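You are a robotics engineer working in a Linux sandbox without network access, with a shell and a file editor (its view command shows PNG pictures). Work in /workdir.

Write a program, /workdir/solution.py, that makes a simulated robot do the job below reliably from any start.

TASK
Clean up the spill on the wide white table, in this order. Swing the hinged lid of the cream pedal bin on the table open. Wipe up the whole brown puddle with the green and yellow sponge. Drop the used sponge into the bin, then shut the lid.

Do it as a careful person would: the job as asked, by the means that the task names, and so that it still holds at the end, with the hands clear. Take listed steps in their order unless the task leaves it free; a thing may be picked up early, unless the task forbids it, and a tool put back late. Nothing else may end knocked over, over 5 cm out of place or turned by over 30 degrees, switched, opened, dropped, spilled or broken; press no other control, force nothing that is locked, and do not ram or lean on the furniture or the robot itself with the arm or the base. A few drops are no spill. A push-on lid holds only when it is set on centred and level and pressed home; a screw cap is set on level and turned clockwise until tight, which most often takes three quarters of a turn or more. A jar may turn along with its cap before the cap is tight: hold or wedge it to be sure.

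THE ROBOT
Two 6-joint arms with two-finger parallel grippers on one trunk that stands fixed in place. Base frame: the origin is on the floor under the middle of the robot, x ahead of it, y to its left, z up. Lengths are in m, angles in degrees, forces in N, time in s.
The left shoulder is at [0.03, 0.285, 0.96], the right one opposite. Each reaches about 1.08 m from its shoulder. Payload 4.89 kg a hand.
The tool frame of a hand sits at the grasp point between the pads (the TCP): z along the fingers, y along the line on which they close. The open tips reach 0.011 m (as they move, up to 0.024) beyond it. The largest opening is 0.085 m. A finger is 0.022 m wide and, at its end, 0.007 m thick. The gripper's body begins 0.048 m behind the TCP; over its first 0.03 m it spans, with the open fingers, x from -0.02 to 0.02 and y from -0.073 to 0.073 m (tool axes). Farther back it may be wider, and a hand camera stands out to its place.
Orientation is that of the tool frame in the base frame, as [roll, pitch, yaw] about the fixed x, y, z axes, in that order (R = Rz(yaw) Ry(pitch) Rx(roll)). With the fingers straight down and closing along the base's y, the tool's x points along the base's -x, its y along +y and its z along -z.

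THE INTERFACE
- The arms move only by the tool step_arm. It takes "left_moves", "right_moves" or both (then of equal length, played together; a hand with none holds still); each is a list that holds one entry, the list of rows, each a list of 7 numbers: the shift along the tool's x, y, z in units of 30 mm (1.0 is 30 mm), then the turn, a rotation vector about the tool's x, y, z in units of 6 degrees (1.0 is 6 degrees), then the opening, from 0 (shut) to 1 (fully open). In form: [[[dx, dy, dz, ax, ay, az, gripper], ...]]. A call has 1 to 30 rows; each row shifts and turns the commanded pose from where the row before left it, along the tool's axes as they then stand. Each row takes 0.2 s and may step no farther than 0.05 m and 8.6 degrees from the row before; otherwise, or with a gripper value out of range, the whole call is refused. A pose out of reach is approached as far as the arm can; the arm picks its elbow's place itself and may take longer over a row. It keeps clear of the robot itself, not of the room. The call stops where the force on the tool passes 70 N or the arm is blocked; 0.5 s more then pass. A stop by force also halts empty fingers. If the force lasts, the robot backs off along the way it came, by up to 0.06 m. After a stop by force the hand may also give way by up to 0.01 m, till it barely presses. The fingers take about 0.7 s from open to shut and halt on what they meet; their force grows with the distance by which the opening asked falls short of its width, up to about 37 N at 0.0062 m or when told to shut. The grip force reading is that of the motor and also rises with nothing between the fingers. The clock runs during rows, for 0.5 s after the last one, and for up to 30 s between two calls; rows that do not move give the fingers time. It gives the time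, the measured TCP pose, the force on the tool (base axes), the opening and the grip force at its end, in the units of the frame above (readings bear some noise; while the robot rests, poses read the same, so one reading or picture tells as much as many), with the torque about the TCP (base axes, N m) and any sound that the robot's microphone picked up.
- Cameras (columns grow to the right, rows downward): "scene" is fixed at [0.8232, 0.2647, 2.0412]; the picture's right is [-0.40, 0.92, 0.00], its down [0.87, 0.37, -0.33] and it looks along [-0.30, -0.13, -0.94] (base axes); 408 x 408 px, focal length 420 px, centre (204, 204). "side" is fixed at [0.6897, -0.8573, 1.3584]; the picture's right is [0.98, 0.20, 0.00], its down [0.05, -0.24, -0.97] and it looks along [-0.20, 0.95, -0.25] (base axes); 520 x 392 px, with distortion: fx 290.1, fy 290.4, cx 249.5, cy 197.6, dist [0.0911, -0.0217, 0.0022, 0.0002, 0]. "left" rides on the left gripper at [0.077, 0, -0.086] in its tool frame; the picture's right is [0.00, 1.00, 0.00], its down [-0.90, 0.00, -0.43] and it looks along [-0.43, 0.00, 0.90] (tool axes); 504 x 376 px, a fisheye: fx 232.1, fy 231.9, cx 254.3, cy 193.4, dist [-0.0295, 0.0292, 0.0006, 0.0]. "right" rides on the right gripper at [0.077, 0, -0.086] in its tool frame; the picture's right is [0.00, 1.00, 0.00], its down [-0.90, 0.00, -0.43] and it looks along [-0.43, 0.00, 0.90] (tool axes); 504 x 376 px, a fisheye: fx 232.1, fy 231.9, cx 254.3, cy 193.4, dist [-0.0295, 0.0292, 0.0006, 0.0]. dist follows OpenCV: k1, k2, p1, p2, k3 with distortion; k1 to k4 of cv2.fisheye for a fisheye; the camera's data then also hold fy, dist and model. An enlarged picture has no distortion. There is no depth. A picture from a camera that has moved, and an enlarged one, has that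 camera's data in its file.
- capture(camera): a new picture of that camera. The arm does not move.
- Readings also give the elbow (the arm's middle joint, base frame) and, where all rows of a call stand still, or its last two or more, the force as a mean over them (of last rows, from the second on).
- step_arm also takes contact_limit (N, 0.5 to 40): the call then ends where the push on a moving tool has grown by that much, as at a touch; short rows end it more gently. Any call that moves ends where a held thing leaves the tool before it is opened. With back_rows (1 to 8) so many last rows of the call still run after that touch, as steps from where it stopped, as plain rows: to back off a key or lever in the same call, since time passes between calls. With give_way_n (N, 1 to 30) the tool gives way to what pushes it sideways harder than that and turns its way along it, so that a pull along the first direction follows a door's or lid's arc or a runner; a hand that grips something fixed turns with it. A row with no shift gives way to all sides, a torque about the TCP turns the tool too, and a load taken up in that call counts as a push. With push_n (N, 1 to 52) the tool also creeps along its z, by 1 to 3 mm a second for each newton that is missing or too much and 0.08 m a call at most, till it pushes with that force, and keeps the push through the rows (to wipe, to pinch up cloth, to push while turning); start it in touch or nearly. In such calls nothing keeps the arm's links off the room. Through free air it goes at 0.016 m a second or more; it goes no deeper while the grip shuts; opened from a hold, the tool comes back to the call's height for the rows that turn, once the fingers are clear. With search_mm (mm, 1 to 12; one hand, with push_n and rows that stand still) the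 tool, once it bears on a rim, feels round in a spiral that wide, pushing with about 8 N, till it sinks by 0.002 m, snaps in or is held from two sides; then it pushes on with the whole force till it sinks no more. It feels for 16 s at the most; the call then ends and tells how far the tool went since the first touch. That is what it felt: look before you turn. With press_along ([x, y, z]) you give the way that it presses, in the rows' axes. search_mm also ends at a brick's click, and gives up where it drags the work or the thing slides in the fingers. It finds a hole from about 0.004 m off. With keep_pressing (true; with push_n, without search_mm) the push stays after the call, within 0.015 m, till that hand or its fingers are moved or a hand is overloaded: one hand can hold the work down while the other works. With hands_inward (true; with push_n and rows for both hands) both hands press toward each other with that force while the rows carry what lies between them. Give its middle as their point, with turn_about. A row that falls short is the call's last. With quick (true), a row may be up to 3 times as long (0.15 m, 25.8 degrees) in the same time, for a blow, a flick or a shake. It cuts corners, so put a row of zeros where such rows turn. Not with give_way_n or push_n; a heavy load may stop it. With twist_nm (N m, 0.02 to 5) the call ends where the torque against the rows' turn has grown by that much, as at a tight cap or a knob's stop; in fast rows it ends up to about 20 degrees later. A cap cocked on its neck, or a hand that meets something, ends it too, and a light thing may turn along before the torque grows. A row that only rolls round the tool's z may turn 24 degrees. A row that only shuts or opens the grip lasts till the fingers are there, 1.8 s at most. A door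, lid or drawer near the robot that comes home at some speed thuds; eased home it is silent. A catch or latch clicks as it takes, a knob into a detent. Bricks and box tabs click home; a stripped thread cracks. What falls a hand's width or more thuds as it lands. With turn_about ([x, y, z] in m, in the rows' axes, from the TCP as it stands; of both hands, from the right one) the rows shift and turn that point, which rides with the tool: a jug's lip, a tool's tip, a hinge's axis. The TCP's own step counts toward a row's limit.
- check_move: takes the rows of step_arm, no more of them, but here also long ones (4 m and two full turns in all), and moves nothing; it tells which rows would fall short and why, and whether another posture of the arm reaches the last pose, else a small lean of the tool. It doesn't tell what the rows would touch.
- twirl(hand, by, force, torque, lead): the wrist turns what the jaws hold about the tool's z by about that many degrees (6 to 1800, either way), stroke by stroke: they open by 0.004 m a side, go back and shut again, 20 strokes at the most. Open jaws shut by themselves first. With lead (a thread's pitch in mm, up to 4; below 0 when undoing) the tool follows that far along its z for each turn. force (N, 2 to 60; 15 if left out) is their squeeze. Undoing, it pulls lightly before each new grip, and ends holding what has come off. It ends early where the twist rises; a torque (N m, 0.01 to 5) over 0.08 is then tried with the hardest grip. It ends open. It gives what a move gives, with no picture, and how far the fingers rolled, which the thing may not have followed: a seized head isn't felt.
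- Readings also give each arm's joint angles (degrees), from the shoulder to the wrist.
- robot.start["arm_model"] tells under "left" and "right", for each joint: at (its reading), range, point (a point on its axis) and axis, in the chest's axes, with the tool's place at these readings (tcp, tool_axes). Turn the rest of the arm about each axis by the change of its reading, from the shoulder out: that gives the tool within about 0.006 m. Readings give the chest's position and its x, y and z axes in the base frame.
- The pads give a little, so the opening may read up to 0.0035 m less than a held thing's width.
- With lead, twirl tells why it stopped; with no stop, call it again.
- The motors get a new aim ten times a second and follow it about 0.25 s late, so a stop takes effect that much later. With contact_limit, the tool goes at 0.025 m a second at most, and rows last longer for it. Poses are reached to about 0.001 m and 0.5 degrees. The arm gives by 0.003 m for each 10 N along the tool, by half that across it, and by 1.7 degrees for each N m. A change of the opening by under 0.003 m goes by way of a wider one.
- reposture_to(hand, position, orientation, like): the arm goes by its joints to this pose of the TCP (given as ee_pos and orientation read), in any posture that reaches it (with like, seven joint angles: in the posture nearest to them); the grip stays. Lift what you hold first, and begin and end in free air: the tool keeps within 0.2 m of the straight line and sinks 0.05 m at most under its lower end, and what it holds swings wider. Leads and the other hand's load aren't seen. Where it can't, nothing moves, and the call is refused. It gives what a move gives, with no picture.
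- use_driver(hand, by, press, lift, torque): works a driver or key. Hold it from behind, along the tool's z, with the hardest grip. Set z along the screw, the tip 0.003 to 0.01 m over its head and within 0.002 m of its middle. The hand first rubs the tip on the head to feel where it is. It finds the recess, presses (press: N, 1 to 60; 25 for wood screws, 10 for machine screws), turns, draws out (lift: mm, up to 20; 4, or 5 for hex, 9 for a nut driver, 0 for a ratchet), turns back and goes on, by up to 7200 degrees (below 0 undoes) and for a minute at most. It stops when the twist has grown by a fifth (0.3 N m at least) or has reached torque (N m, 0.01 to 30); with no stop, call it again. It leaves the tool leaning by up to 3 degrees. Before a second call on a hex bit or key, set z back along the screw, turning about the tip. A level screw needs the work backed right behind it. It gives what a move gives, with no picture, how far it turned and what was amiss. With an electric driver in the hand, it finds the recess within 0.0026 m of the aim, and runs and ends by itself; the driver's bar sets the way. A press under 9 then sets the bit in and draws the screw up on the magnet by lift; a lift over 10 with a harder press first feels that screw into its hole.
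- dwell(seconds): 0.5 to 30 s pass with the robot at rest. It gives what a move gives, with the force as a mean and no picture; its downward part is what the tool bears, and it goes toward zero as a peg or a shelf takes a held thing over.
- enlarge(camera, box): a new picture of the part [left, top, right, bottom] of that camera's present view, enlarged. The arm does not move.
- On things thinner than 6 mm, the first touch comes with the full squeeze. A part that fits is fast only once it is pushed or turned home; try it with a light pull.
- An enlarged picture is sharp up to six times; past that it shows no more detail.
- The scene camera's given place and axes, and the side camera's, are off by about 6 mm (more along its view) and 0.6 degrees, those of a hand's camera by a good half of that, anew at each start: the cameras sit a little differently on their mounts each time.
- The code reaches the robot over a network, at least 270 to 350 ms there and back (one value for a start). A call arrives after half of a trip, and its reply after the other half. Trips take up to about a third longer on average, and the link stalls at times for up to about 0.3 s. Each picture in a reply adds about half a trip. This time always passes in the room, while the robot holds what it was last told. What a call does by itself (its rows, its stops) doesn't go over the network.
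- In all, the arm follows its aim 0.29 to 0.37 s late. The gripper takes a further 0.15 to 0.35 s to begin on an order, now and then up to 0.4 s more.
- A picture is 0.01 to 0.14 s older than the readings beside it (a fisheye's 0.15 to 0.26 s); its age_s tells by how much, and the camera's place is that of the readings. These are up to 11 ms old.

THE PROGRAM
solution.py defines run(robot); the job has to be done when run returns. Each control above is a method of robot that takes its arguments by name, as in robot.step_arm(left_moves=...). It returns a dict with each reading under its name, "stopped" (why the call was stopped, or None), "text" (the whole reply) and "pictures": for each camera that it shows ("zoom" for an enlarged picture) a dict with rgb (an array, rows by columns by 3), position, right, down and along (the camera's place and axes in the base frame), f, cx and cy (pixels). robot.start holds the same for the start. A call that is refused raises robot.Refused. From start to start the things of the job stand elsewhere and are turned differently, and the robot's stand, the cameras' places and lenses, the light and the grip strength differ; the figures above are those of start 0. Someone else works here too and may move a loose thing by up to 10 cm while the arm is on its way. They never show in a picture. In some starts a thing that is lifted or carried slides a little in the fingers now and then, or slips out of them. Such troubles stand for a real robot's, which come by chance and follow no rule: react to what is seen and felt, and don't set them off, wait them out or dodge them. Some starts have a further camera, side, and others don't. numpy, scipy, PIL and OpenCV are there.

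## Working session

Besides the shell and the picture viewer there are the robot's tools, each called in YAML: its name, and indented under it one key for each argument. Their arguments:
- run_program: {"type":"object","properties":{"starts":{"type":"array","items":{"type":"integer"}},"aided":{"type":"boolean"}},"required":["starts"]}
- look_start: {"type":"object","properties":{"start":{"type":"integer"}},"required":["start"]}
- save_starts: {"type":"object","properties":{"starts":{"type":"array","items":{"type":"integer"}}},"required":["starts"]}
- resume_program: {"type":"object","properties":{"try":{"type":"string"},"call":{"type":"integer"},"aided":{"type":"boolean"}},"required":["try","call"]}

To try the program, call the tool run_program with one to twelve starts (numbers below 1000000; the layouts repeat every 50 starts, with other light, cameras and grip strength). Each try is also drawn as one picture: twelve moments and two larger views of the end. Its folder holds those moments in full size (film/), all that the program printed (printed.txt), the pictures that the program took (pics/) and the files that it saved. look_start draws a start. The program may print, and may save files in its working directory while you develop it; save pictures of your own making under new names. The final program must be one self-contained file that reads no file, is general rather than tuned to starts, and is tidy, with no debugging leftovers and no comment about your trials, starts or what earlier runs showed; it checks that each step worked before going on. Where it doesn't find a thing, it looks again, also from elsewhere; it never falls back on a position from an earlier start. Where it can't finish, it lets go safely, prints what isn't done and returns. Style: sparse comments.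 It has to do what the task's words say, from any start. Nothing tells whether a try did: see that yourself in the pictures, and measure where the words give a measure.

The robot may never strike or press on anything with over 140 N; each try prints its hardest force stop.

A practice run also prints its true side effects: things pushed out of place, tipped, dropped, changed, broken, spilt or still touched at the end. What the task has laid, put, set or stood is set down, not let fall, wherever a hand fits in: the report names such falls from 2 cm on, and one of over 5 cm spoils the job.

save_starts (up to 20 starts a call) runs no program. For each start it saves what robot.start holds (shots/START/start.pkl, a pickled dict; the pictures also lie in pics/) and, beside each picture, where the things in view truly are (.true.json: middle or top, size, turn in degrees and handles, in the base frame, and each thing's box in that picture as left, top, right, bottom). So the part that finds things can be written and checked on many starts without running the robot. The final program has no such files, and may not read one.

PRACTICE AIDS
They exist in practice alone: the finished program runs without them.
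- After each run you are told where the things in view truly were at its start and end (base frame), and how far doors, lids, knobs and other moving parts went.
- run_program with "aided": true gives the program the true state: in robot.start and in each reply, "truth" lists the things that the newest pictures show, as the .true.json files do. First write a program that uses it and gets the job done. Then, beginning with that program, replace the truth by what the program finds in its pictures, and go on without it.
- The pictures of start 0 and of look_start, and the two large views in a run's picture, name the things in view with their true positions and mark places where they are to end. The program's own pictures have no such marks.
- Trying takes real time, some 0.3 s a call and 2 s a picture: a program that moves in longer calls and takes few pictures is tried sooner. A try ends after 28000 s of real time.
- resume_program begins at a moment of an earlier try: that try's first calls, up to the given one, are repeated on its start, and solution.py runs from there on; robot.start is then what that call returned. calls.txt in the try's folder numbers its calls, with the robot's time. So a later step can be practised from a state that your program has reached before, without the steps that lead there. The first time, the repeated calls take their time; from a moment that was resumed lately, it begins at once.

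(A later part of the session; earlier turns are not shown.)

View /workdir/v/m.png

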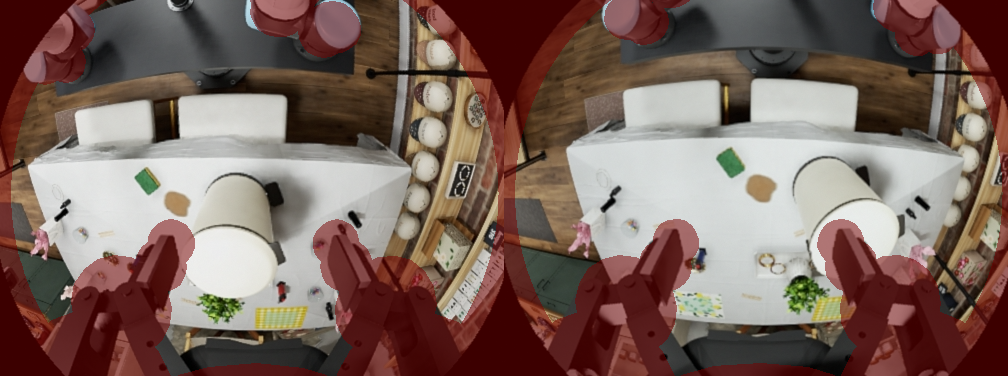

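```bash
cd /workdir && ls && cat build.sh && cat p1.py
```

```text
build.sh
ds.py
e1.py
e2.py
e3.py
e4.py
e5.py
feas.py
kin.py
lay.py
lib0.py
mont.py
mp.py
p1.py
p2.py
p3.py
pics
pr.sh
runs
shots
solution.py
start0
summ.py
t1.py
t2.py
v
#!/bin/bash
# concatenate development files into solution.py
python3 - "$@" <<'P'
import sys,re
o=''
for f in sys.argv[1:]:
    t=open(f).read().split("if __name__==")[0]
    o+=re.sub(r'^from (lib0|kin|feas|p1|p2|p3|p4) import \*\n','',t,flags=re.M)+'\n'
open('solution.py','w').write(o)
P
"""Open the pedal bin, wipe up the puddle, drop the sponge into the bin and shut the lid.

Lengths are in metres and angles in degrees, in the base frame unless named otherwise.
"""
from dataclasses import dataclass, replace

import cv2
import numpy as np
from scipy.ndimage import map_coordinates
from scipy.optimize import minimize
from scipy.spatial.transform import Rotation

UP = np.array([0.0, 0.0, 1.0])

# Sizes of the things of the job.
TABLE_Z = 0.745
SPONGE_LENGTH, SPONGE_WIDTH, SPONGE_HEIGHT = 0.09, 0.06, 0.032
BIN_RADIUS, RIM_Z, HINGE_Z = 0.126, 1.09, 1.094
TAB_Z, TAB_REACH, TAB_HALF_WIDTH = 1.096, 0.145, 0.0375
LID_OPEN = 90.0

# Sizes and joint ranges of the arms.
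SIDE = {"left": 1, "right": -1}
UPPER_ARM, FOREARM, WRIST_OFFSET, WRIST_LINK, HAND_LENGTH = 0.425, 0.392, 0.134, 0.1, 0.242
JOINT_MIN = np.array([-170.0, -95.0, 2.0, -66.0, -170.0, -175.0])
JOINT_MAX = np.array([170.0, 112.0, 164.0, 273.0, 170.0, 175.0])
FULL_OPENING, FINGER_TIP = 0.085, 0.023
CAMERA_AT, CAMERA_TILT = np.array([0.077, 0.0, -0.086]), 25.5

CAGE_OPENING = 0.04
SPONGE_GRIP = 0.042


class Failed(Exception):
    """A step of the job could not be done."""


# ---------------------------------------------------------------- geometry

def sin(degrees):
    return np.sin(np.radians(degrees))


def cos(degrees):
    return np.cos(np.radians(degrees))


def norm(v):
    return np.linalg.norm(v, axis=-1)


def dot(a, b):
    return (a * b).sum(-1)


def col(a):
    return np.asarray(a, float)[..., None]


def vec(*parts):
    return np.stack(np.broadcast_arrays(*parts), -1).astype(float)


def ramp(x, start, end):
    return np.clip((np.asarray(x, float) - start) / (end - start), 0, 1)


def level(heading):
    return vec(cos(heading), sin(heading), 0)


def bearing(v):
    return np.degrees(np.arctan2(v[..., 1], v[..., 0]))


def tool_axes(z, y):
    return np.stack(np.broadcast_arrays(np.cross(y, z), y, z), -1)


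def turned(v, axis, angle):
    return (v * col(cos(angle)) + np.cross(axis, v) * col(sin(angle))
            + axis * col(dot(axis, v) * (1 - cos(angle))))


def pointing_down(yaw, lean=0.0, toward=0.0):
    """Tool axes with the camera on the side `yaw` and the fingers leaning toward a heading."""
    axis = level(np.add(toward, -90))
    return tool_axes(turned(-UP, axis, lean), turned(level(np.add(yaw, -90)), axis, lean))


def outside(*gaps):
    """Signed distance to a solid, from the distances beyond each of its faces."""
    gaps = vec(*gaps)
    return norm(np.maximum(gaps, 0)) + np.minimum(gaps.max(-1), 0)


# ---------------------------------------------------------------- arm model

def shoulder(hand):
    return np.array([0.06, 0.42 * SIDE[hand], 0.96])


def joints_for(hand, position, axes):
    """Joint angles in the elbow-up posture; NaN where the pose is out of reach."""
    side, x, z = SIDE[hand], axes[..., 0], axes[..., 2]
    wrist = position - HAND_LENGTH * z - shoulder(hand)
    with np.errstate(invalid="ignore", divide="ignore"):
        swing = bearing(wrist) + side * np.degrees(np.arcsin(WRIST_OFFSET / norm(wrist[..., :2])))
        ahead, across = level(swing), level(swing + 90)
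        link = np.cross(z, across)
        link /= col(norm(link))
        end = wrist - WRIST_LINK * link
        far, high = dot(end, ahead), end[..., 2]
        elbow = np.arccos((far ** 2 + high ** 2 - UPPER_ARM ** 2 - FOREARM ** 2) / (2 * UPPER_ARM * FOREARM))
        lift = np.arctan2(far, high) - np.arctan2(FOREARM * np.sin(elbow), UPPER_ARM + FOREARM * np.cos(elbow))
        pitch = lift + elbow - np.arctan2(-link[..., 2], dot(link, ahead))
        yaw = np.arccos(np.clip(-side * dot(z, across), -1, 1))
        roll = side * np.arctan2(dot(np.cross(link, x), z), -dot(link, x))
    q = np.degrees(vec(-side * np.radians(swing), lift, elbow, pitch, yaw, roll))
    q[..., 3] = (q[..., 3] + 76) % 360 - 76
    return q


def arm_frames(hand, q):
    """Tool position and axes, and the arm's joint places and directions."""
    side = SIDE[hand]
    ahead, across = level(-side * q[..., 0]), level(90 - side * q[..., 0])
    slope = q[..., 1] + q[..., 2]
    elbow = shoulder(hand) + UPPER_ARM * (col(sin(q[..., 1])) * ahead + col(cos(q[..., 1])) * UP)
    end = elbow + FOREARM * (col(sin(slope)) * ahead + col(cos(slope)) * UP)
    link = turned(ahead, across, slope - q[..., 3])
    z = col(sin(q[..., 4])) * np.cross(across, link) - side * col(cos(q[..., 4])) * across
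    x = turned(-link, z, -side * q[..., 5])
    position = end - side * WRIST_OFFSET * across + WRIST_LINK * link + HAND_LENGTH * z
    return position, tool_axes(z, np.cross(z, x)), (elbow, end, -side * across, link)


def tool_pose(hand, q):
    return arm_frames(hand, q)[:2]


def arm_spheres(hand, q):
    """Spheres that cover the upper arm, the forearm and the wrist, as (centres, radii) each."""
    position, axes, (elbow, end, inward, link) = arm_frames(hand, q)
    root, bend = shoulder(hand) + 0 * elbow, end + WRIST_OFFSET * inward
    upper = [root - 0.1 * UP, root] + [root + k * (elbow - root) + 0.138 * inward for k in np.linspace(0, 1, 7)]
    fore = [elbow + k * (end - elbow) for k in np.linspace(0, 1, 8)]
    wrist = [end - 0.02 * inward, end + 0.065 * inward, bend - 0.025 * link, bend + 0.04 * link]
    wrist += [position - k * axes[..., 2] for k in (0.265, 0.21)]
    return [(np.stack(part, -2), np.full(len(part), radius))
            for part, radius in ((upper, 0.068), (fore, 0.055), (wrist, 0.05))]


def hand_spheres(position, axes, opening, fingers=True, sponge=False):
    half = opening / 2
    parts = [(0, 0, -0.17, 0.045), (0, 0, -0.135, 0.045), (0, 0, -0.1, 0.042),
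             (0.082, 0, -0.097, 0.033), (0.05, 0, -0.125, 0.025)]
    for s in (-1, 1):
        parts.append((0, s * (0.03 + half / 2), -0.072, 0.026))
        if fingers:
            parts += [(0, s * (half + 0.013), -0.036, 0.022), (0, s * (half + 0.003), -0.008, 0.013),
                      (0, s * (half + 0.003), 0.011, 0.013)]
        if sponge:
            parts += [(x, s * 0.014, 0.018, 0.022) for x in (-0.028, 0, 0.028)]
    parts = np.array(parts)
    return position[..., None, :] + parts[:, :3] @ np.swapaxes(axes, -1, -2), parts[:, 3]


def joined(parts):
    return np.concatenate([p[0] for p in parts], -2), np.concatenate([p[1] for p in parts])


def gap_between(a, b):
    return (norm(a[0][..., :, None, :] - b[0][..., None, :, :]) - a[1][:, None] - b[1]).min((-1, -2))


def posture_ease(q):
    """1 or more for a relaxed posture, 0 at the margin of a joint limit or a singularity."""
    ease = np.minimum.reduce([(np.minimum(q - JOINT_MIN, JOINT_MAX - q).min(-1) - 4) / 20,
                              (q[..., 2] - 12) / 25, (78 - abs(q[..., 4] - 90)) / 25])
    return np.nan_to_num(ease, nan=-9)


# ---------------------------------------------------------------- room model

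def lid_top(radius):
    """Height of the lid's upper face over the middle of the tab."""
    return np.where(radius < BIN_RADIUS + 0.002, 0.011 + 0.018 * (1 - (radius / BIN_RADIUS) ** 2), 0.003)


@dataclass(frozen=True)
class Bin:
    centre: np.ndarray
    heading: float  # from the hinge to the tab
    angle: float = 0.0

    def lid_frame(self):
        """Middle of the lid, and its axes: toward the tab, along the hinge, out of its top."""
        front, across = level(self.heading), level(self.heading + 90)
        out, top = turned(front, -across, self.angle), turned(UP, -across, self.angle)
        hinge = vec(*self.centre, HINGE_Z) - BIN_RADIUS * front
        return hinge + BIN_RADIUS * out + (TAB_Z - HINGE_Z) * top, tool_axes(top, across)

    def distance(self, points):
        offset, z = points - vec(*self.centre, 0), points[..., 2]
        front, across = offset @ level(self.heading), abs(offset @ level(self.heading + 90))
        wall = outside(abs(np.hypot(front, across) - 0.12) - 0.008, z - HINGE_Z)
        pedal = outside(abs(front - 0.15) - 0.028, across - 0.048, z - 0.8)
        hinge = outside(abs(front + 0.128) - 0.014, across - 0.04, abs(z - 1.08) - 0.03)
        middle, axes = self.lid_frame()
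        r, t, n = np.moveaxis((points - middle[..., None, :]) @ axes, -1, 0)
        radius = np.hypot(r, t)
        lid = outside(radius - BIN_RADIUS, -n - 0.004, n - lid_top(np.minimum(radius, BIN_RADIUS)))
        tab = outside(abs(r - 0.13) - 0.016, abs(t) - TAB_HALF_WIDTH, abs(n) - 0.003)
        return np.minimum.reduce([wall, pedal, hinge, lid, tab])


@dataclass(frozen=True)
class Room:
    """What one arm has to keep clear of."""
    hand: str
    bin: Bin
    other_arm: tuple
    opening: float = FULL_OPENING
    sponge: bool = False
    fingers: bool = True
    work_spots: tuple = ()  # where the hand may come down to the table

    def bounds(self, points):
        x, y, z = np.moveaxis(points, -1, 0)
        floor = 0.88 + 0.12 * ramp(x, 0.7, 0.9)
        for spot in self.work_spots:
            floor = np.minimum(floor, TABLE_Z - 0.05 + 2 * np.maximum(norm(points[..., :2] - spot) - 0.13, 0))
        mast = outside(abs(x + 0.07) - 0.07, abs(y) - 0.04 - 0.08 * ramp(z, 1.3, 1.4), z - 1.6)
        return np.minimum.reduce([z - floor, 1.79 - z, 0.95 - abs(y), mast])

    def clearance(self, q):
        upper, fore, wrist = arm_spheres(self.hand, q)
        hand = hand_spheres(*tool_pose(self.hand, q), self.opening, self.fingers, self.sponge)
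        centres, radii = moving = joined([(upper[0][..., 3:, :], upper[1][3:]), fore, wrist, hand])
        gaps = [(np.minimum(self.bounds(centres), self.bin.distance(centres)) - radii).min(-1),
                gap_between(moving, self.other_arm) - 0.03,
                gap_between(joined([wrist, hand]), upper) - 0.01, gap_between(hand, fore) - 0.005]
        return np.nan_to_num(np.minimum.reduce(gaps), nan=-1)


def whole_arm(hand, q):
    return joined(arm_spheres(hand, q) + [hand_spheres(*tool_pose(hand, q), FULL_OPENING)])


# ---------------------------------------------------------------- planning

def best_poses(room, low, high, build, samples=3000):
    """Search parameters for the pose sequence that the arm follows with the most room to spare.

    build(parameters) gives positions, axes, an ease of its own and a cost. Returns the
    candidates that work, best first, as (score, parameters).
    """
    rng = np.random.default_rng(0)
    low, high = np.array(low, float), np.array(high, float)
    kept, kept_scores, kept_ease = np.empty((0, len(low))), np.empty(0), np.empty(0)
    trial = rng.uniform(low, high, (samples, len(low)))
    for spread in (0.15, 0.1, 0.06, 0.03, 0):
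        position, axes, ease, cost = build(trial)
        q = joints_for(room.hand, position, axes)
        ease = np.minimum(np.minimum(ease, 1), posture_ease(q).min(1))
        jump = np.nan_to_num(abs(np.diff(q, axis=1))).max((1, 2), initial=0)
        ease = np.minimum(ease, (45 - jump) / 15)
        pick = np.argsort(cost - ease)[:max(300, 4000 // q.shape[1])]
        ease = np.minimum(ease[pick], (room.clearance(q[pick]).min(1) - 0.008) / 0.03)
        kept, kept_ease = np.vstack([kept, trial[pick]]), np.append(kept_ease, ease)
        kept_scores = np.append(kept_scores, ease - cost[pick] - (ease <= 0))
        order = np.argsort(-kept_scores)
        seeds = kept[rng.choice(order[:40], samples // 3)]
        trial = np.clip(seeds + spread * (high - low) * rng.normal(size=seeds.shape), low, high)
    return [(kept_scores[i], kept[i]) for i in order if kept_ease[i] > 0]


def between(start, end, step):
    count = int(np.ceil(abs(end - start).max() / step))
    return start + col(np.linspace(0, 1, count + 1)) * (end - start)


def find_path(room, start, goal):
    """Joint waypoints from start to goal that keep clear of the room, or None."""
    ends = np.array([start, goal])
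    end_gap, end_ease = room.clearance(ends) - 0.003, posture_ease(ends) - 0.02

    def is_free(a, b):
        q = between(a, b, 1.5)
        leeway = ramp(abs(q[:, None] - ends).max(-1), 4, 20)
        gap = np.minimum((end_gap + 0.04 * leeway).min(1), 0.03)
        ease = np.minimum((end_ease + 0.3 * leeway).min(1), 0.2)
        return (posture_ease(q) >= ease).all() and (room.clearance(q) >= gap).all()

    def trace(tree, index):
        return [] if index is None else trace(tree, tree[index][1]) + [tree[index][0]]

    def nearest(tree, q):
        return int(norm((np.array([node[0] for node in tree]) - q) * [2, 2, 1.5, 1, 1, 0.5]).argmin())

    if is_free(start, goal):
        return [start, goal]
    rng = np.random.default_rng(0)
    low, high = ends.min(0) - 45, ends.max(0) + 45
    trees = [[(start, None)], [(goal, None)]]
    for attempt in range(2500):
        grown, other = trees[attempt % 2], trees[1 - attempt % 2]
        aim = rng.uniform(low, high)
        parent = nearest(grown, aim)
        q = grown[parent][0]
        q = q + (aim - q) * min(1, rng.uniform(8, 35) / abs(aim - q).max())
        if not is_free(grown[parent][0], q):
            continue
        grown.append((q, parent))
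        meet = nearest(other, q)
        if is_free(q, other[meet][0]):
            path = trace(grown, len(grown) - 1) + trace(other, meet)[::-1]
            break
    else:
        return None
    path = path[::-1] if attempt % 2 else path
    for _ in range(60):
        if len(path) == 2:
            break
        i, j = sorted(rng.choice(len(path) - 1, 2, replace=False))
        a, b = (path[k] + rng.uniform() * (path[k + 1] - path[k]) for k in (i, j))
        if is_free(a, b):
            path = path[:i + 1] + [a, b] + path[j + 1:]
    short = [0]
    while short[-1] < len(path) - 1:
        i = short[-1]
        short.append(next(j for j in range(len(path) - 1, i, -1) if j == i + 1 or is_free(path[i], path[j])))
    return [path[i] for i in short]


def cage_poses(bin_, style, angle, slack=0.0, back=0.0):
    """Poses with the lid's tab loose between the fingers, and the play that it has there.

    style holds the hand's turn and pitch against the shut and the open lid, its roll against the
    open lid and the camera's side. The lid lies on the lower finger at slack 0 and is midway
    between the fingers at 0.5; back draws the hand off along the fingers.
    """
    turn0, turn1, pitch0, pitch1, roll, side = np.moveaxis(style[..., None], -2, 0)
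    part = np.asarray(angle) / LID_OPEN
    turn, pitch = turn0 + part * (turn1 - turn0), pitch0 + part * (pitch1 - pitch0)
    ahead = vec(-cos(turn), sin(turn), 0)
    z = col(cos(pitch)) * ahead - col(sin(pitch)) * UP
    y = turned(col(sin(pitch)) * ahead + col(cos(pitch)) * UP, z, part * roll)
    pad = np.array([(x, 0, -d) for x in (-0.011, 0, 0.011) for d in np.linspace(0, 0.06, 16)])
    pad = pad @ np.swapaxes(tool_axes(z, y), -1, -2)
    lower, upper = (pad + s * CAGE_OPENING / 2 * y[..., None, :] for s in (-1, 1))

    both = ramp(angle, 15, 60)
    lead = (2 * both * (pitch < 0) - 1) * CAGE_OPENING / 2 * sin(pitch)
    t = -(0.018 + lead) * sin(turn) - 0.01 * sin(2 * turn)
    depth = col(BIN_RADIUS + 0.0055 - 0.011 * ramp(angle, 8, 30))
    r_lower, r_upper = ((np.sqrt(np.maximum(depth ** 2 - (f[..., 1] + col(t)) ** 2, 0)) - f[..., 0]).max(-1)
                        for f in (lower, upper))
    tip = vec(r_lower + both * np.minimum(r_upper - r_lower, 0), t, 0)

    def over_lid(finger):
        r, t, n = np.moveaxis(finger + tip[..., None, :], -1, 0)
        radius = np.hypot(r, t)
        return (radius < BIN_RADIUS + 0.002) | ((r < TAB_REACH + 0.002) & (abs(t) < TAB_HALF_WIDTH + 0.002)), n, radius

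    covered, n, _ = over_lid(lower)
    support = np.where(covered, n, -0.1).max(-1) + 0.003
    covered, n, radius = over_lid(upper)
    play = np.where(covered, n - lid_top(radius), 0.04).min(-1) - support
    tip[..., 2] = -support - slack * play
    middle, lid = replace(bin_, angle=np.asarray(angle, float)).lid_frame()
    local = tip - z * col(FINGER_TIP + np.asarray(back))
    return middle + (lid @ local[..., None])[..., 0], lid @ tool_axes(z, y * col(np.where(side < 0, -1, 1))), play


def lid_styles(room):
    """Ways in which this hand can swing the lid all the way, best first."""
    angle = np.array([0, 0, *np.linspace(0, LID_OPEN, 10), LID_OPEN])
    slack = np.array([0.5, 0.5] + [0] * 10 + [0.5])
    back = np.array([0.055] + [0] * 11 + [0.055])

    def build(style):
        position, axes, play = cage_poses(room.bin, style, angle, slack, back)
        twist = abs(style[:, 1] - style[:, 0]) / 2 + abs(style[:, 2:4]).sum(1) + 1.5 * abs(style[:, 4])
        return position, axes, (play.min(1) - 0.012) / 0.012, twist / 250

    swinging = replace(room, bin=replace(room.bin, angle=angle), opening=CAGE_OPENING, fingers=False)
    return best_poses(swinging, [-85, -85, 0, -50, -30, -1], [85, 85, 35, 35, 30, 1], build)


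def drop_pose(bin_, choice):
    """The pose with the held sponge over the bin's mouth."""
    off, heading, height, yaw, lean, toward = np.moveaxis(choice, -1, 0)
    axes = pointing_down(yaw, lean, toward)
    sponge = vec(*bin_.centre, RIM_Z) + col(off) * level(heading) + col(height) * UP
    return sponge - 0.02 * axes[..., 2], axes


def drop_choices(room):
    def build(choice):
        position, axes = drop_pose(room.bin, choice[:, None])
        cost = 8 * choice[:, 0] + 3 * abs(choice[:, 2]) + choice[:, 4] / 300
        return position, axes, (0.45 - abs(axes[:, 0, 2, 1])) / 0.25, cost

    holding = replace(room, opening=FULL_OPENING, sponge=True)
    return best_poses(holding, [0, -270, -0.02, -270, 0, -180], [0.045, 270, 0.09, 270, 80, 180], build, 20000)


def view_pose(target, choice):
    """The pose in which the hand's camera sees the target, a little above the fingers."""
    distance, yaw, lean, toward = np.moveaxis(choice, -1, 0)
    sight = pointing_down(yaw, lean, toward)
    y = sight[..., 1]
    axes = tool_axes(turned(sight[..., 2], y, CAMERA_TILT - 14), y)
    return target - col(distance) * sight[..., 2] - axes @ CAMERA_AT, axes


def view_choices(room, start, target, near, far, wanted=-UP, steepest=50):
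    """Views of the target from a distance between near and far, best along the wanted direction."""
    def build(choice):
        position, axes = view_pose(target, choice[:, None])
        sight = pointing_down(*choice[:, 1:].T)[..., 2]
        way = np.nan_to_num(abs(joints_for(room.hand, position, axes)[:, 0] - start)).max(-1)
        return position, axes, 1, 1.5 * norm(sight - wanted) + choice[:, 0] - near + way / 600

    return best_poses(room, [near, -270, 0, -270], [far, 270, steepest, 270], build, 4500)
```

```bash
cd /workdir && cat p2.py && cat p3.py
```

```text
from p1 import *


# ---------------------------------------------------------------- moving

class Arms:
    """The robot's arms, moved through poses in the base frame."""

    def __init__(self, robot):
        self.robot = robot
        self.reading = robot.start
        self.aim = {hand: self.pose(hand) for hand in SIDE}
        self.opening = {hand: min(self.reading[f"{hand}_opening"], FULL_OPENING) for hand in SIDE}

    def pose(self, hand):
        axes = Rotation.from_euler("xyz", self.reading[f"{hand}_orientation"], degrees=True).as_matrix()
        return np.array(self.reading[f"{hand}_ee_pos"]), axes

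    def joints(self, hand):
        return np.delete(self.reading[f"{hand}_joint angles"], 2)

    def follow(self, hand, poses, step=0.045, turn=8.0, **options):
        """Go through the poses in straight lines. False if the robot stopped on the way."""
        position, axes = self.aim[hand]
        rows = []
        for next_position, next_axes in poses:
            shift, spin = next_position - position, Rotation.from_matrix(axes.T @ next_axes).as_rotvec(degrees=True)
            count = max(1, int(np.ceil(max(norm(shift) / step, norm(spin) / turn))))
            for _ in range(count):
                row = [*(shift @ axes / count / 0.03), *(spin / count / 6), self.opening[hand] / FULL_OPENING]
                rows.append([float(value) for value in row])
                axes = axes @ Rotation.from_rotvec(spin / count, degrees=True).as_matrix()
            position, axes = next_position, next_axes
        for first in range(0, len(rows), 30):
            self.reading = self.robot.step_arm(**{f"{hand}_moves": [rows[first:first + 30]]}, **options)
            if self.reading["stopped"]:
                self.aim[hand] = self.pose(hand)
                return False
        on_course = "push_n" not in options and self.is_at(hand, (position, axes), 0.0025, 0.8)
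        self.aim[hand] = (position, axes) if on_course else self.pose(hand)
        return True

    def is_at(self, hand, pose, distance=0.008, angle=3.0):
        position, axes = self.pose(hand)
        twist = np.degrees(Rotation.from_matrix(axes.T @ pose[1]).magnitude())
        return norm(position - pose[0]) < distance and twist < angle

    def shift(self, hand, by, **options):
        position, axes = self.aim[hand]
        return self.follow(hand, [(position + by, axes)], **options)

    def grip(self, hand, opening):
        if opening != self.opening[hand]:
            self.opening[hand] = opening
            self.follow(hand, [self.aim[hand]] * 2)

    def follow_joints(self, hand, path):
        poses = []
        for start, end in zip(path, path[1:]):
            q = between(start, end, 0.25)
            position, axes = tool_pose(hand, q)
            spin = Rotation.from_matrix(np.swapaxes(axes[:-1], 1, 2) @ axes[1:]).magnitude()
            effort = np.maximum(norm(np.diff(position, axis=0)) / 0.042, np.maximum(np.degrees(spin), 0.25) / 7.5)
            total = np.cumsum(effort)
            marks = np.linspace(0, total[-1], int(np.ceil(total[-1])) + 1)[1:]
            picked = np.minimum(np.searchsorted(total, marks) + 1, len(q) - 1)
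            poses += [(position[i], axes[i]) for i in [*picked, -1]]
        return self.follow(hand, poses[:-1], step=0.049, turn=8.5)

    def capture(self, camera):
        return self.robot.capture(camera=camera)["pictures"][camera]
from p2 import *


# ---------------------------------------------------------------- seeing

class View:
    """A picture of a hand's fisheye camera, with the robot's own parts masked out."""

    def __init__(self, picture, own_parts):
        self.camera = picture
        self.eye = np.asarray(picture["position"], float)
        self.axes = np.array([picture["right"], picture["down"], picture["along"]], float)
        self.rgb = picture["rgb"].astype(np.float32)
        self.grey = self.rgb.mean(2)
        rows, columns = np.indices(self.grey.shape)
        lens = np.hypot(columns - picture["cx"], rows - picture["cy"]) < 1.05 * picture["f"]
        mask = lens.astype(np.uint8)
        for centre, radius in zip(*own_parts):
            way = centre - self.eye
            if norm(way) > 1.2 * radius and way @ self.axes[2] > 0:
                way, size = way / norm(way), np.degrees(np.arcsin(radius / norm(way)))
                side = np.cross(way, self.axes[2] + [0.01, 0.02, 0])
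                rim = turned(turned(way, side / norm(side), size), way, np.arange(0, 360, 20))
                cv2.fillPoly(mask, [self.pixel(self.eye + rim).round().astype(np.int32)], 0)
        self.usable = mask.astype(np.float32)
        self.white = self.table_colour()

    def table_colour(self):
        plain = (self.usable > 0) & (np.ptp(self.rgb, axis=2) < 0.2 * self.grey + 1)
        plain &= self.grey >= np.percentile(self.grey[plain], 50)
        return np.median(self.rgb[plain], 0)

    def pixel(self, points):
        x, y, z = np.moveaxis((points - self.eye) @ self.axes.T, -1, 0)
        radius = np.hypot(x, y) + 1e-9
        angle = np.arctan2(radius, z)
        scale = angle * np.polyval([*self.camera["dist"][::-1], 1], np.minimum(angle, 1.5) ** 2) / radius
        return vec(self.camera["f"] * scale * x + self.camera["cx"] - 0.5,
                   self.camera["fy"] * scale * y + self.camera["cy"] - 0.5)

    def sample(self, image, points):
        return map_coordinates(image, np.moveaxis(self.pixel(points), -1, 0)[::-1], order=1)

    def shows(self, points):
        return self.sample(self.usable, points) > 0.99

    def plan_view(self, centre, half, step, height):
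        """Points of a level grid, their colours against the table's white, and which are in sight."""
        x, y = np.meshgrid(*(np.arange(c - h, c + h, step) for c, h in zip(centre, half)), indexing="ij")
        points = vec(x, y, height)
        colours = vec(*(self.sample(self.rgb[..., k], points) for k in range(3))) / self.white
        return points, colours, self.shows(points)


def hsv(colours):
    return np.moveaxis(cv2.cvtColor(colours.astype(np.float32), cv2.COLOR_RGB2HSV), -1, 0)


def sponge_colours(colours):
    """Masks of the sponge's green and of its yellow."""
    hue, saturation, value = hsv(colours)
    return ((hue > 62) & (hue < 175) & (saturation > 0.3) & (value > 0.07),
            (hue > 39) & (hue <= 62) & (saturation > 0.38) & (value > 0.15))


def behind_bin(points, eye, centre):
    start, way = points[..., :2] - centre, eye - points
    a, b = dot(way[..., :2], way[..., :2]), dot(start, way[..., :2])
    spread = b * b - a * (dot(start, start) - (BIN_RADIUS - 0.003) ** 2)
    entry = (-b - np.sqrt(np.maximum(spread, 0))) / a
    return (spread > 0) & (entry > 0) & (entry < 1) & (points[..., 2] + entry * way[..., 2] < 1.1)


def ring_edges(is_open, margin):
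    """Pairs of a dark and a light point of the bin, in its own frame, that don't show its heading."""
    def ring(radius, z):
        return radius * level(np.arange(0, 360, 8)) + z * UP

    pairs = [(ring(BIN_RADIUS, 1.086), ring(BIN_RADIUS, 1.076 - 2 * margin)),
             (ring(BIN_RADIUS, 0.762), ring(BIN_RADIUS, 0.782 + 3 * margin))]
    if is_open:
        pairs.append((ring(0.112 - margin, 1.092), ring(0.121, 1.092)))
    else:
        pairs.append((ring(BIN_RADIUS, 1.088), ring(BIN_RADIUS - margin, 1.098 + margin)))
    return np.concatenate(pairs, 1)


def box_edges(near, far, half_width, z, margin):
    """Dark and light points along the front and the sides of a level plate."""
    across, along = np.linspace(-1, 1, 9) * (half_width - 0.008), np.linspace(near, far - 0.006, 3)
    edge = np.vstack([vec(far, across, z), vec(along, half_width, z), vec(along, -half_width, z)])
    out = np.repeat([[1, 0, 0], [0, 1, 0], [0, -1, 0]], [9, 3, 3], 0)
    return np.array([edge - margin * out, edge + margin * out])


def heading_edges(is_open, margin):
    """Such pairs on the pedal, the hinge and the shut lid's tab."""
    side = np.repeat([-1, 1], 3)
    height = np.tile([1.06, 1.066, 1.072], 2)[:, None] * UP
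    turn = np.degrees(margin / BIN_RADIUS)
    back, rim = level(np.linspace(167, 193, 7)), level(np.linspace(-14, 14, 9))
    pairs = [box_edges(0.14, 0.176, 0.046, 0.787, 2 * margin + 0.002),
             [0.129 * level(180 + side * (17.5 - turn)) + height, 0.127 * level(180 + side * (17.5 + turn)) + height],
             [0.13 * back + (1.06 + 2 * margin) * UP, BIN_RADIUS * back + (1.05 - 2 * margin) * UP]]
    if is_open:
        pairs.append([0.11 * back + 1.092 * UP, 0.128 * back + 1.16 * UP])
    else:
        pairs += [box_edges(0.131, TAB_REACH + 0.001, TAB_HALF_WIDTH, TAB_Z - 0.001, margin),
                  [(BIN_RADIUS + margin) * rim + 1.099 * UP, (BIN_RADIUS - margin) * rim + 1.101 * UP]]
    return np.concatenate(pairs, 1)


def edge_match(view, poses, edges):
    """For bin poses (x, y, heading): the summed contrast at the edges, and how many are in sight."""
    x, y, heading = np.moveaxis(np.asarray(poses, float)[..., None, None], -3, 0)
    r, t, z = np.moveaxis(edges, -1, 0)
    points = vec(x + r * cos(heading) - t * sin(heading), y + r * sin(heading) + t * cos(heading), z)
    seen = (view.shows(points) & ~behind_bin(points, view.eye, vec(x, y))).all(-2)
    dark, light = np.moveaxis(view.sample(view.grey, points), -2, 0)
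    contrast = np.tanh(3 * (light - dark) / (0.5 * view.white.mean() + light))
    return (contrast * seen).sum(-1), seen.sum(-1)


def best_match(views, xs, ys, headings, edges):
    poses = np.stack(np.meshgrid(xs, ys, headings, indexing="ij"), -1).reshape(-1, 3)
    chunks = np.array_split(poses, len(poses) // 2000 + 1)
    scores = [sum(edge_match(view, chunk, edges)[0] for view in views) for chunk in chunks]
    return poses[np.concatenate(scores).argmax()]


def search_bin(views, angle=0.0):
    """The likeliest rough place and heading of the bin anywhere on the table."""
    x, y, _ = best_match(views, np.arange(0.45, 1.0, 0.008), np.arange(-0.7, 0.75, 0.008), [0],
                         ring_edges(angle > 0, 0.006))
    near = np.arange(-0.006, 0.007, 0.003)
    x, y, _ = best_match(views, x + near, y + near, [0], ring_edges(angle > 0, 0.003))
    heading = best_match(views, [x], [y], np.arange(-180, 180, 2), heading_edges(angle > 0, 0.006))[2]
    return Bin(np.array([x, y]), heading, angle)


def fit_bin(view, guess):
    """The bin's exact pose near a guess, and the share of its edges that the view bears out."""
    is_open = guess.angle > 0
    (x, y), near = guess.centre, np.arange(-0.021, 0.022, 0.003)
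    turns = np.arange(-12, 13, 3) * (not is_open)
    rough, fine = (np.concatenate([ring_edges(is_open, m), heading_edges(is_open, m)], 1) for m in (0.004, 0.002))
    pose = best_match([view], x + near, y + near, guess.heading + turns, rough)
    pose = minimize(lambda p: -edge_match(view, p, fine)[0], pose, method="Nelder-Mead",
                    options={"initial_simplex": pose + np.vstack([[0, 0, 0], np.diag([0.002, 0.002, 2])]),
                             "xatol": 0.01, "fatol": 0.01}).x
    shares = [total / max(count, 12) for total, count in
              (edge_match(view, pose, edges(is_open, 0.004)) for edges in (ring_edges, heading_edges))]
    return Bin(pose[:2], pose[2], guess.angle), min(shares)


def mouth_darkness(view, bin_):
    """The share of the bin's mouth that is dark: nearly all when it is open, none when it is shut."""
    points = vec(*bin_.centre, RIM_Z) + np.concatenate([r * level(np.arange(0, 360, 10)) for r in (0.08, 0.1)])
    grey = view.sample(view.grey, points)[view.shows(points)]
    return (grey < 0.3 * view.white.mean()).mean() if len(grey) > 20 else np.nan


def sponge_in_bin(view, bin_):
    points, colours, seen = view.plan_view(bin_.centre, (0.11, 0.11), 0.002, RIM_Z)
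    inside = seen & (norm(points[..., :2] - bin_.centre) < 0.11)
    green, yellow = sponge_colours(np.where(colours.max(-1, keepdims=True) > 0.04, colours * 3, 0))
    return ((green | yellow) & inside).sum() > 40


@dataclass(frozen=True)
class Sponge:
    centre: np.ndarray
    heading: float  # of its long side
    width: float
    height: float


def find_sponge(view):
    """Match the outline of the sponge, lying flat or on its edge, to green and yellow patches."""
    green, yellow = sponge_colours(view.rgb / view.white)
    mask = cv2.morphologyEx((green | yellow).astype(np.uint8), cv2.MORPH_CLOSE, np.ones((3, 3), np.uint8))
    count, labels = cv2.connectedComponents(mask)
    step = 0.003
    grid = vec(*np.meshgrid(np.arange(0.4, 1.1, step), np.arange(-0.9, 0.9, step)), TABLE_Z + 0.02)
    patches = map_coordinates(labels, np.moveaxis(view.pixel(grid), -1, 0)[::-1], order=0)
    areas = np.bincount(patches.ravel(), minlength=count) * step ** 2
    corners = np.array([(x, y, z) for x in (-0.5, 0.5) for y in (-0.5, 0.5) for z in (0, 1)])
    best, best_fit = None, 0.75
    for label in np.flatnonzero((areas > 0.002) & (areas < 0.016)):
        pixels = np.argwhere(labels == label)[:, ::-1]
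        outline = cv2.convexHull(np.float32(pixels[:, None] + corners[::2, :2]).reshape(-1, 2))
        if green[labels == label].mean() < 0.04:
            continue

        def misfit(pose, size):
            axes = tool_axes(UP, level(pose[2] + 90))
            box = vec(*pose[:2], TABLE_Z) + (corners * size) @ axes.T
            hull = cv2.convexHull(np.float32(view.pixel(box)))
            shared = cv2.intersectConvexConvex(hull, outline)[0]
            return -shared / (cv2.contourArea(hull) + cv2.contourArea(outline) - shared)

        solid = min(1, len(pixels) / cv2.contourArea(outline) / 0.95)
        middle = grid[patches == label].mean(0)[:2]
        for width, height, handicap in ((SPONGE_WIDTH, SPONGE_HEIGHT, 0), (SPONGE_HEIGHT, SPONGE_WIDTH, 0.04)):
            size = np.array([SPONGE_LENGTH - 0.002, width - 0.001, height])
            for heading in (0, 45, 90, 135):
                start = np.array([*middle, heading])
                simplex = start + np.vstack([[0, 0, 0], np.diag([0.005, 0.005, 15])])
                fit = minimize(misfit, start, (size,), "Nelder-Mead",
                               options={"initial_simplex": simplex, "xatol": 0.05, "fatol": 1e-4})
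                if -fit.fun * solid - handicap > best_fit:
                    best, best_fit = Sponge(fit.x[:2], fit.x[2], width, height), -fit.fun * solid - handicap
    return best


def brown(colours):
    hue, saturation, value = hsv(colours)
    return (hue > 8) & (hue < 39) & (saturation > 0.17) & (value > 0.35)


def find_puddle(view, bin_):
    """Points (x, y) of the broad brown patch that lies on the white table, or None."""
    step = 0.002
    points, colours, seen = view.plan_view((0.7, 0), (0.32, 0.75), step, TABLE_Z)
    seen &= ~behind_bin(points, view.eye, bin_.centre)
    mask = (brown(colours) & seen).astype(np.uint8)
    _, saturation, value = hsv(colours)
    table = seen & (saturation < 0.15) & (value > 0.45)
    disc = cv2.getStructuringElement(cv2.MORPH_ELLIPSE, (11, 11))
    count, labels = cv2.connectedComponents(cv2.morphologyEx(mask, cv2.MORPH_OPEN, disc))
    best = None
    for label in range(1, count):
        core = (labels == label).astype(np.uint8)
        grown = cv2.dilate(core, disc) > 0
        around = (cv2.dilate(core, disc, iterations=2) > 0) & ~grown
        patch = points[grown & (mask > 0)][:, :2]
        if 0.001 < len(patch) * step ** 2 < 0.04 and table[around].mean() > 0.6:
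            if best is None or len(patch) > len(best):
                best = patch
    return best


def wet_spots(view, puddle, bin_):
    """Brown points where the puddle was or next to it; None if part of that place is out of sight."""
    step = 0.0015
    points, colours, seen = view.plan_view(puddle.mean(0), np.ptp(puddle, axis=0) / 2 + 0.05, step, TABLE_Z)
    seen &= ~behind_bin(points, view.eye, bin_.centre)
    place = np.zeros(seen.shape, np.uint8)
    cells = np.int32(np.round((puddle - points[0, 0, :2]) / step))[:, ::-1]
    cv2.fillConvexPoly(place, cv2.convexHull(np.ascontiguousarray(cells)), 1)
    if seen[place > 0].mean() < 0.98:
        return None
    place = cv2.dilate(place, cv2.getStructuringElement(cv2.MORPH_ELLIPSE, (35, 35))) > 0
    stain = (brown(colours) & seen & place).astype(np.uint8)
    return points[cv2.morphologyEx(stain, cv2.MORPH_OPEN, np.ones((2, 2), np.uint8)) > 0][:, :2]
```

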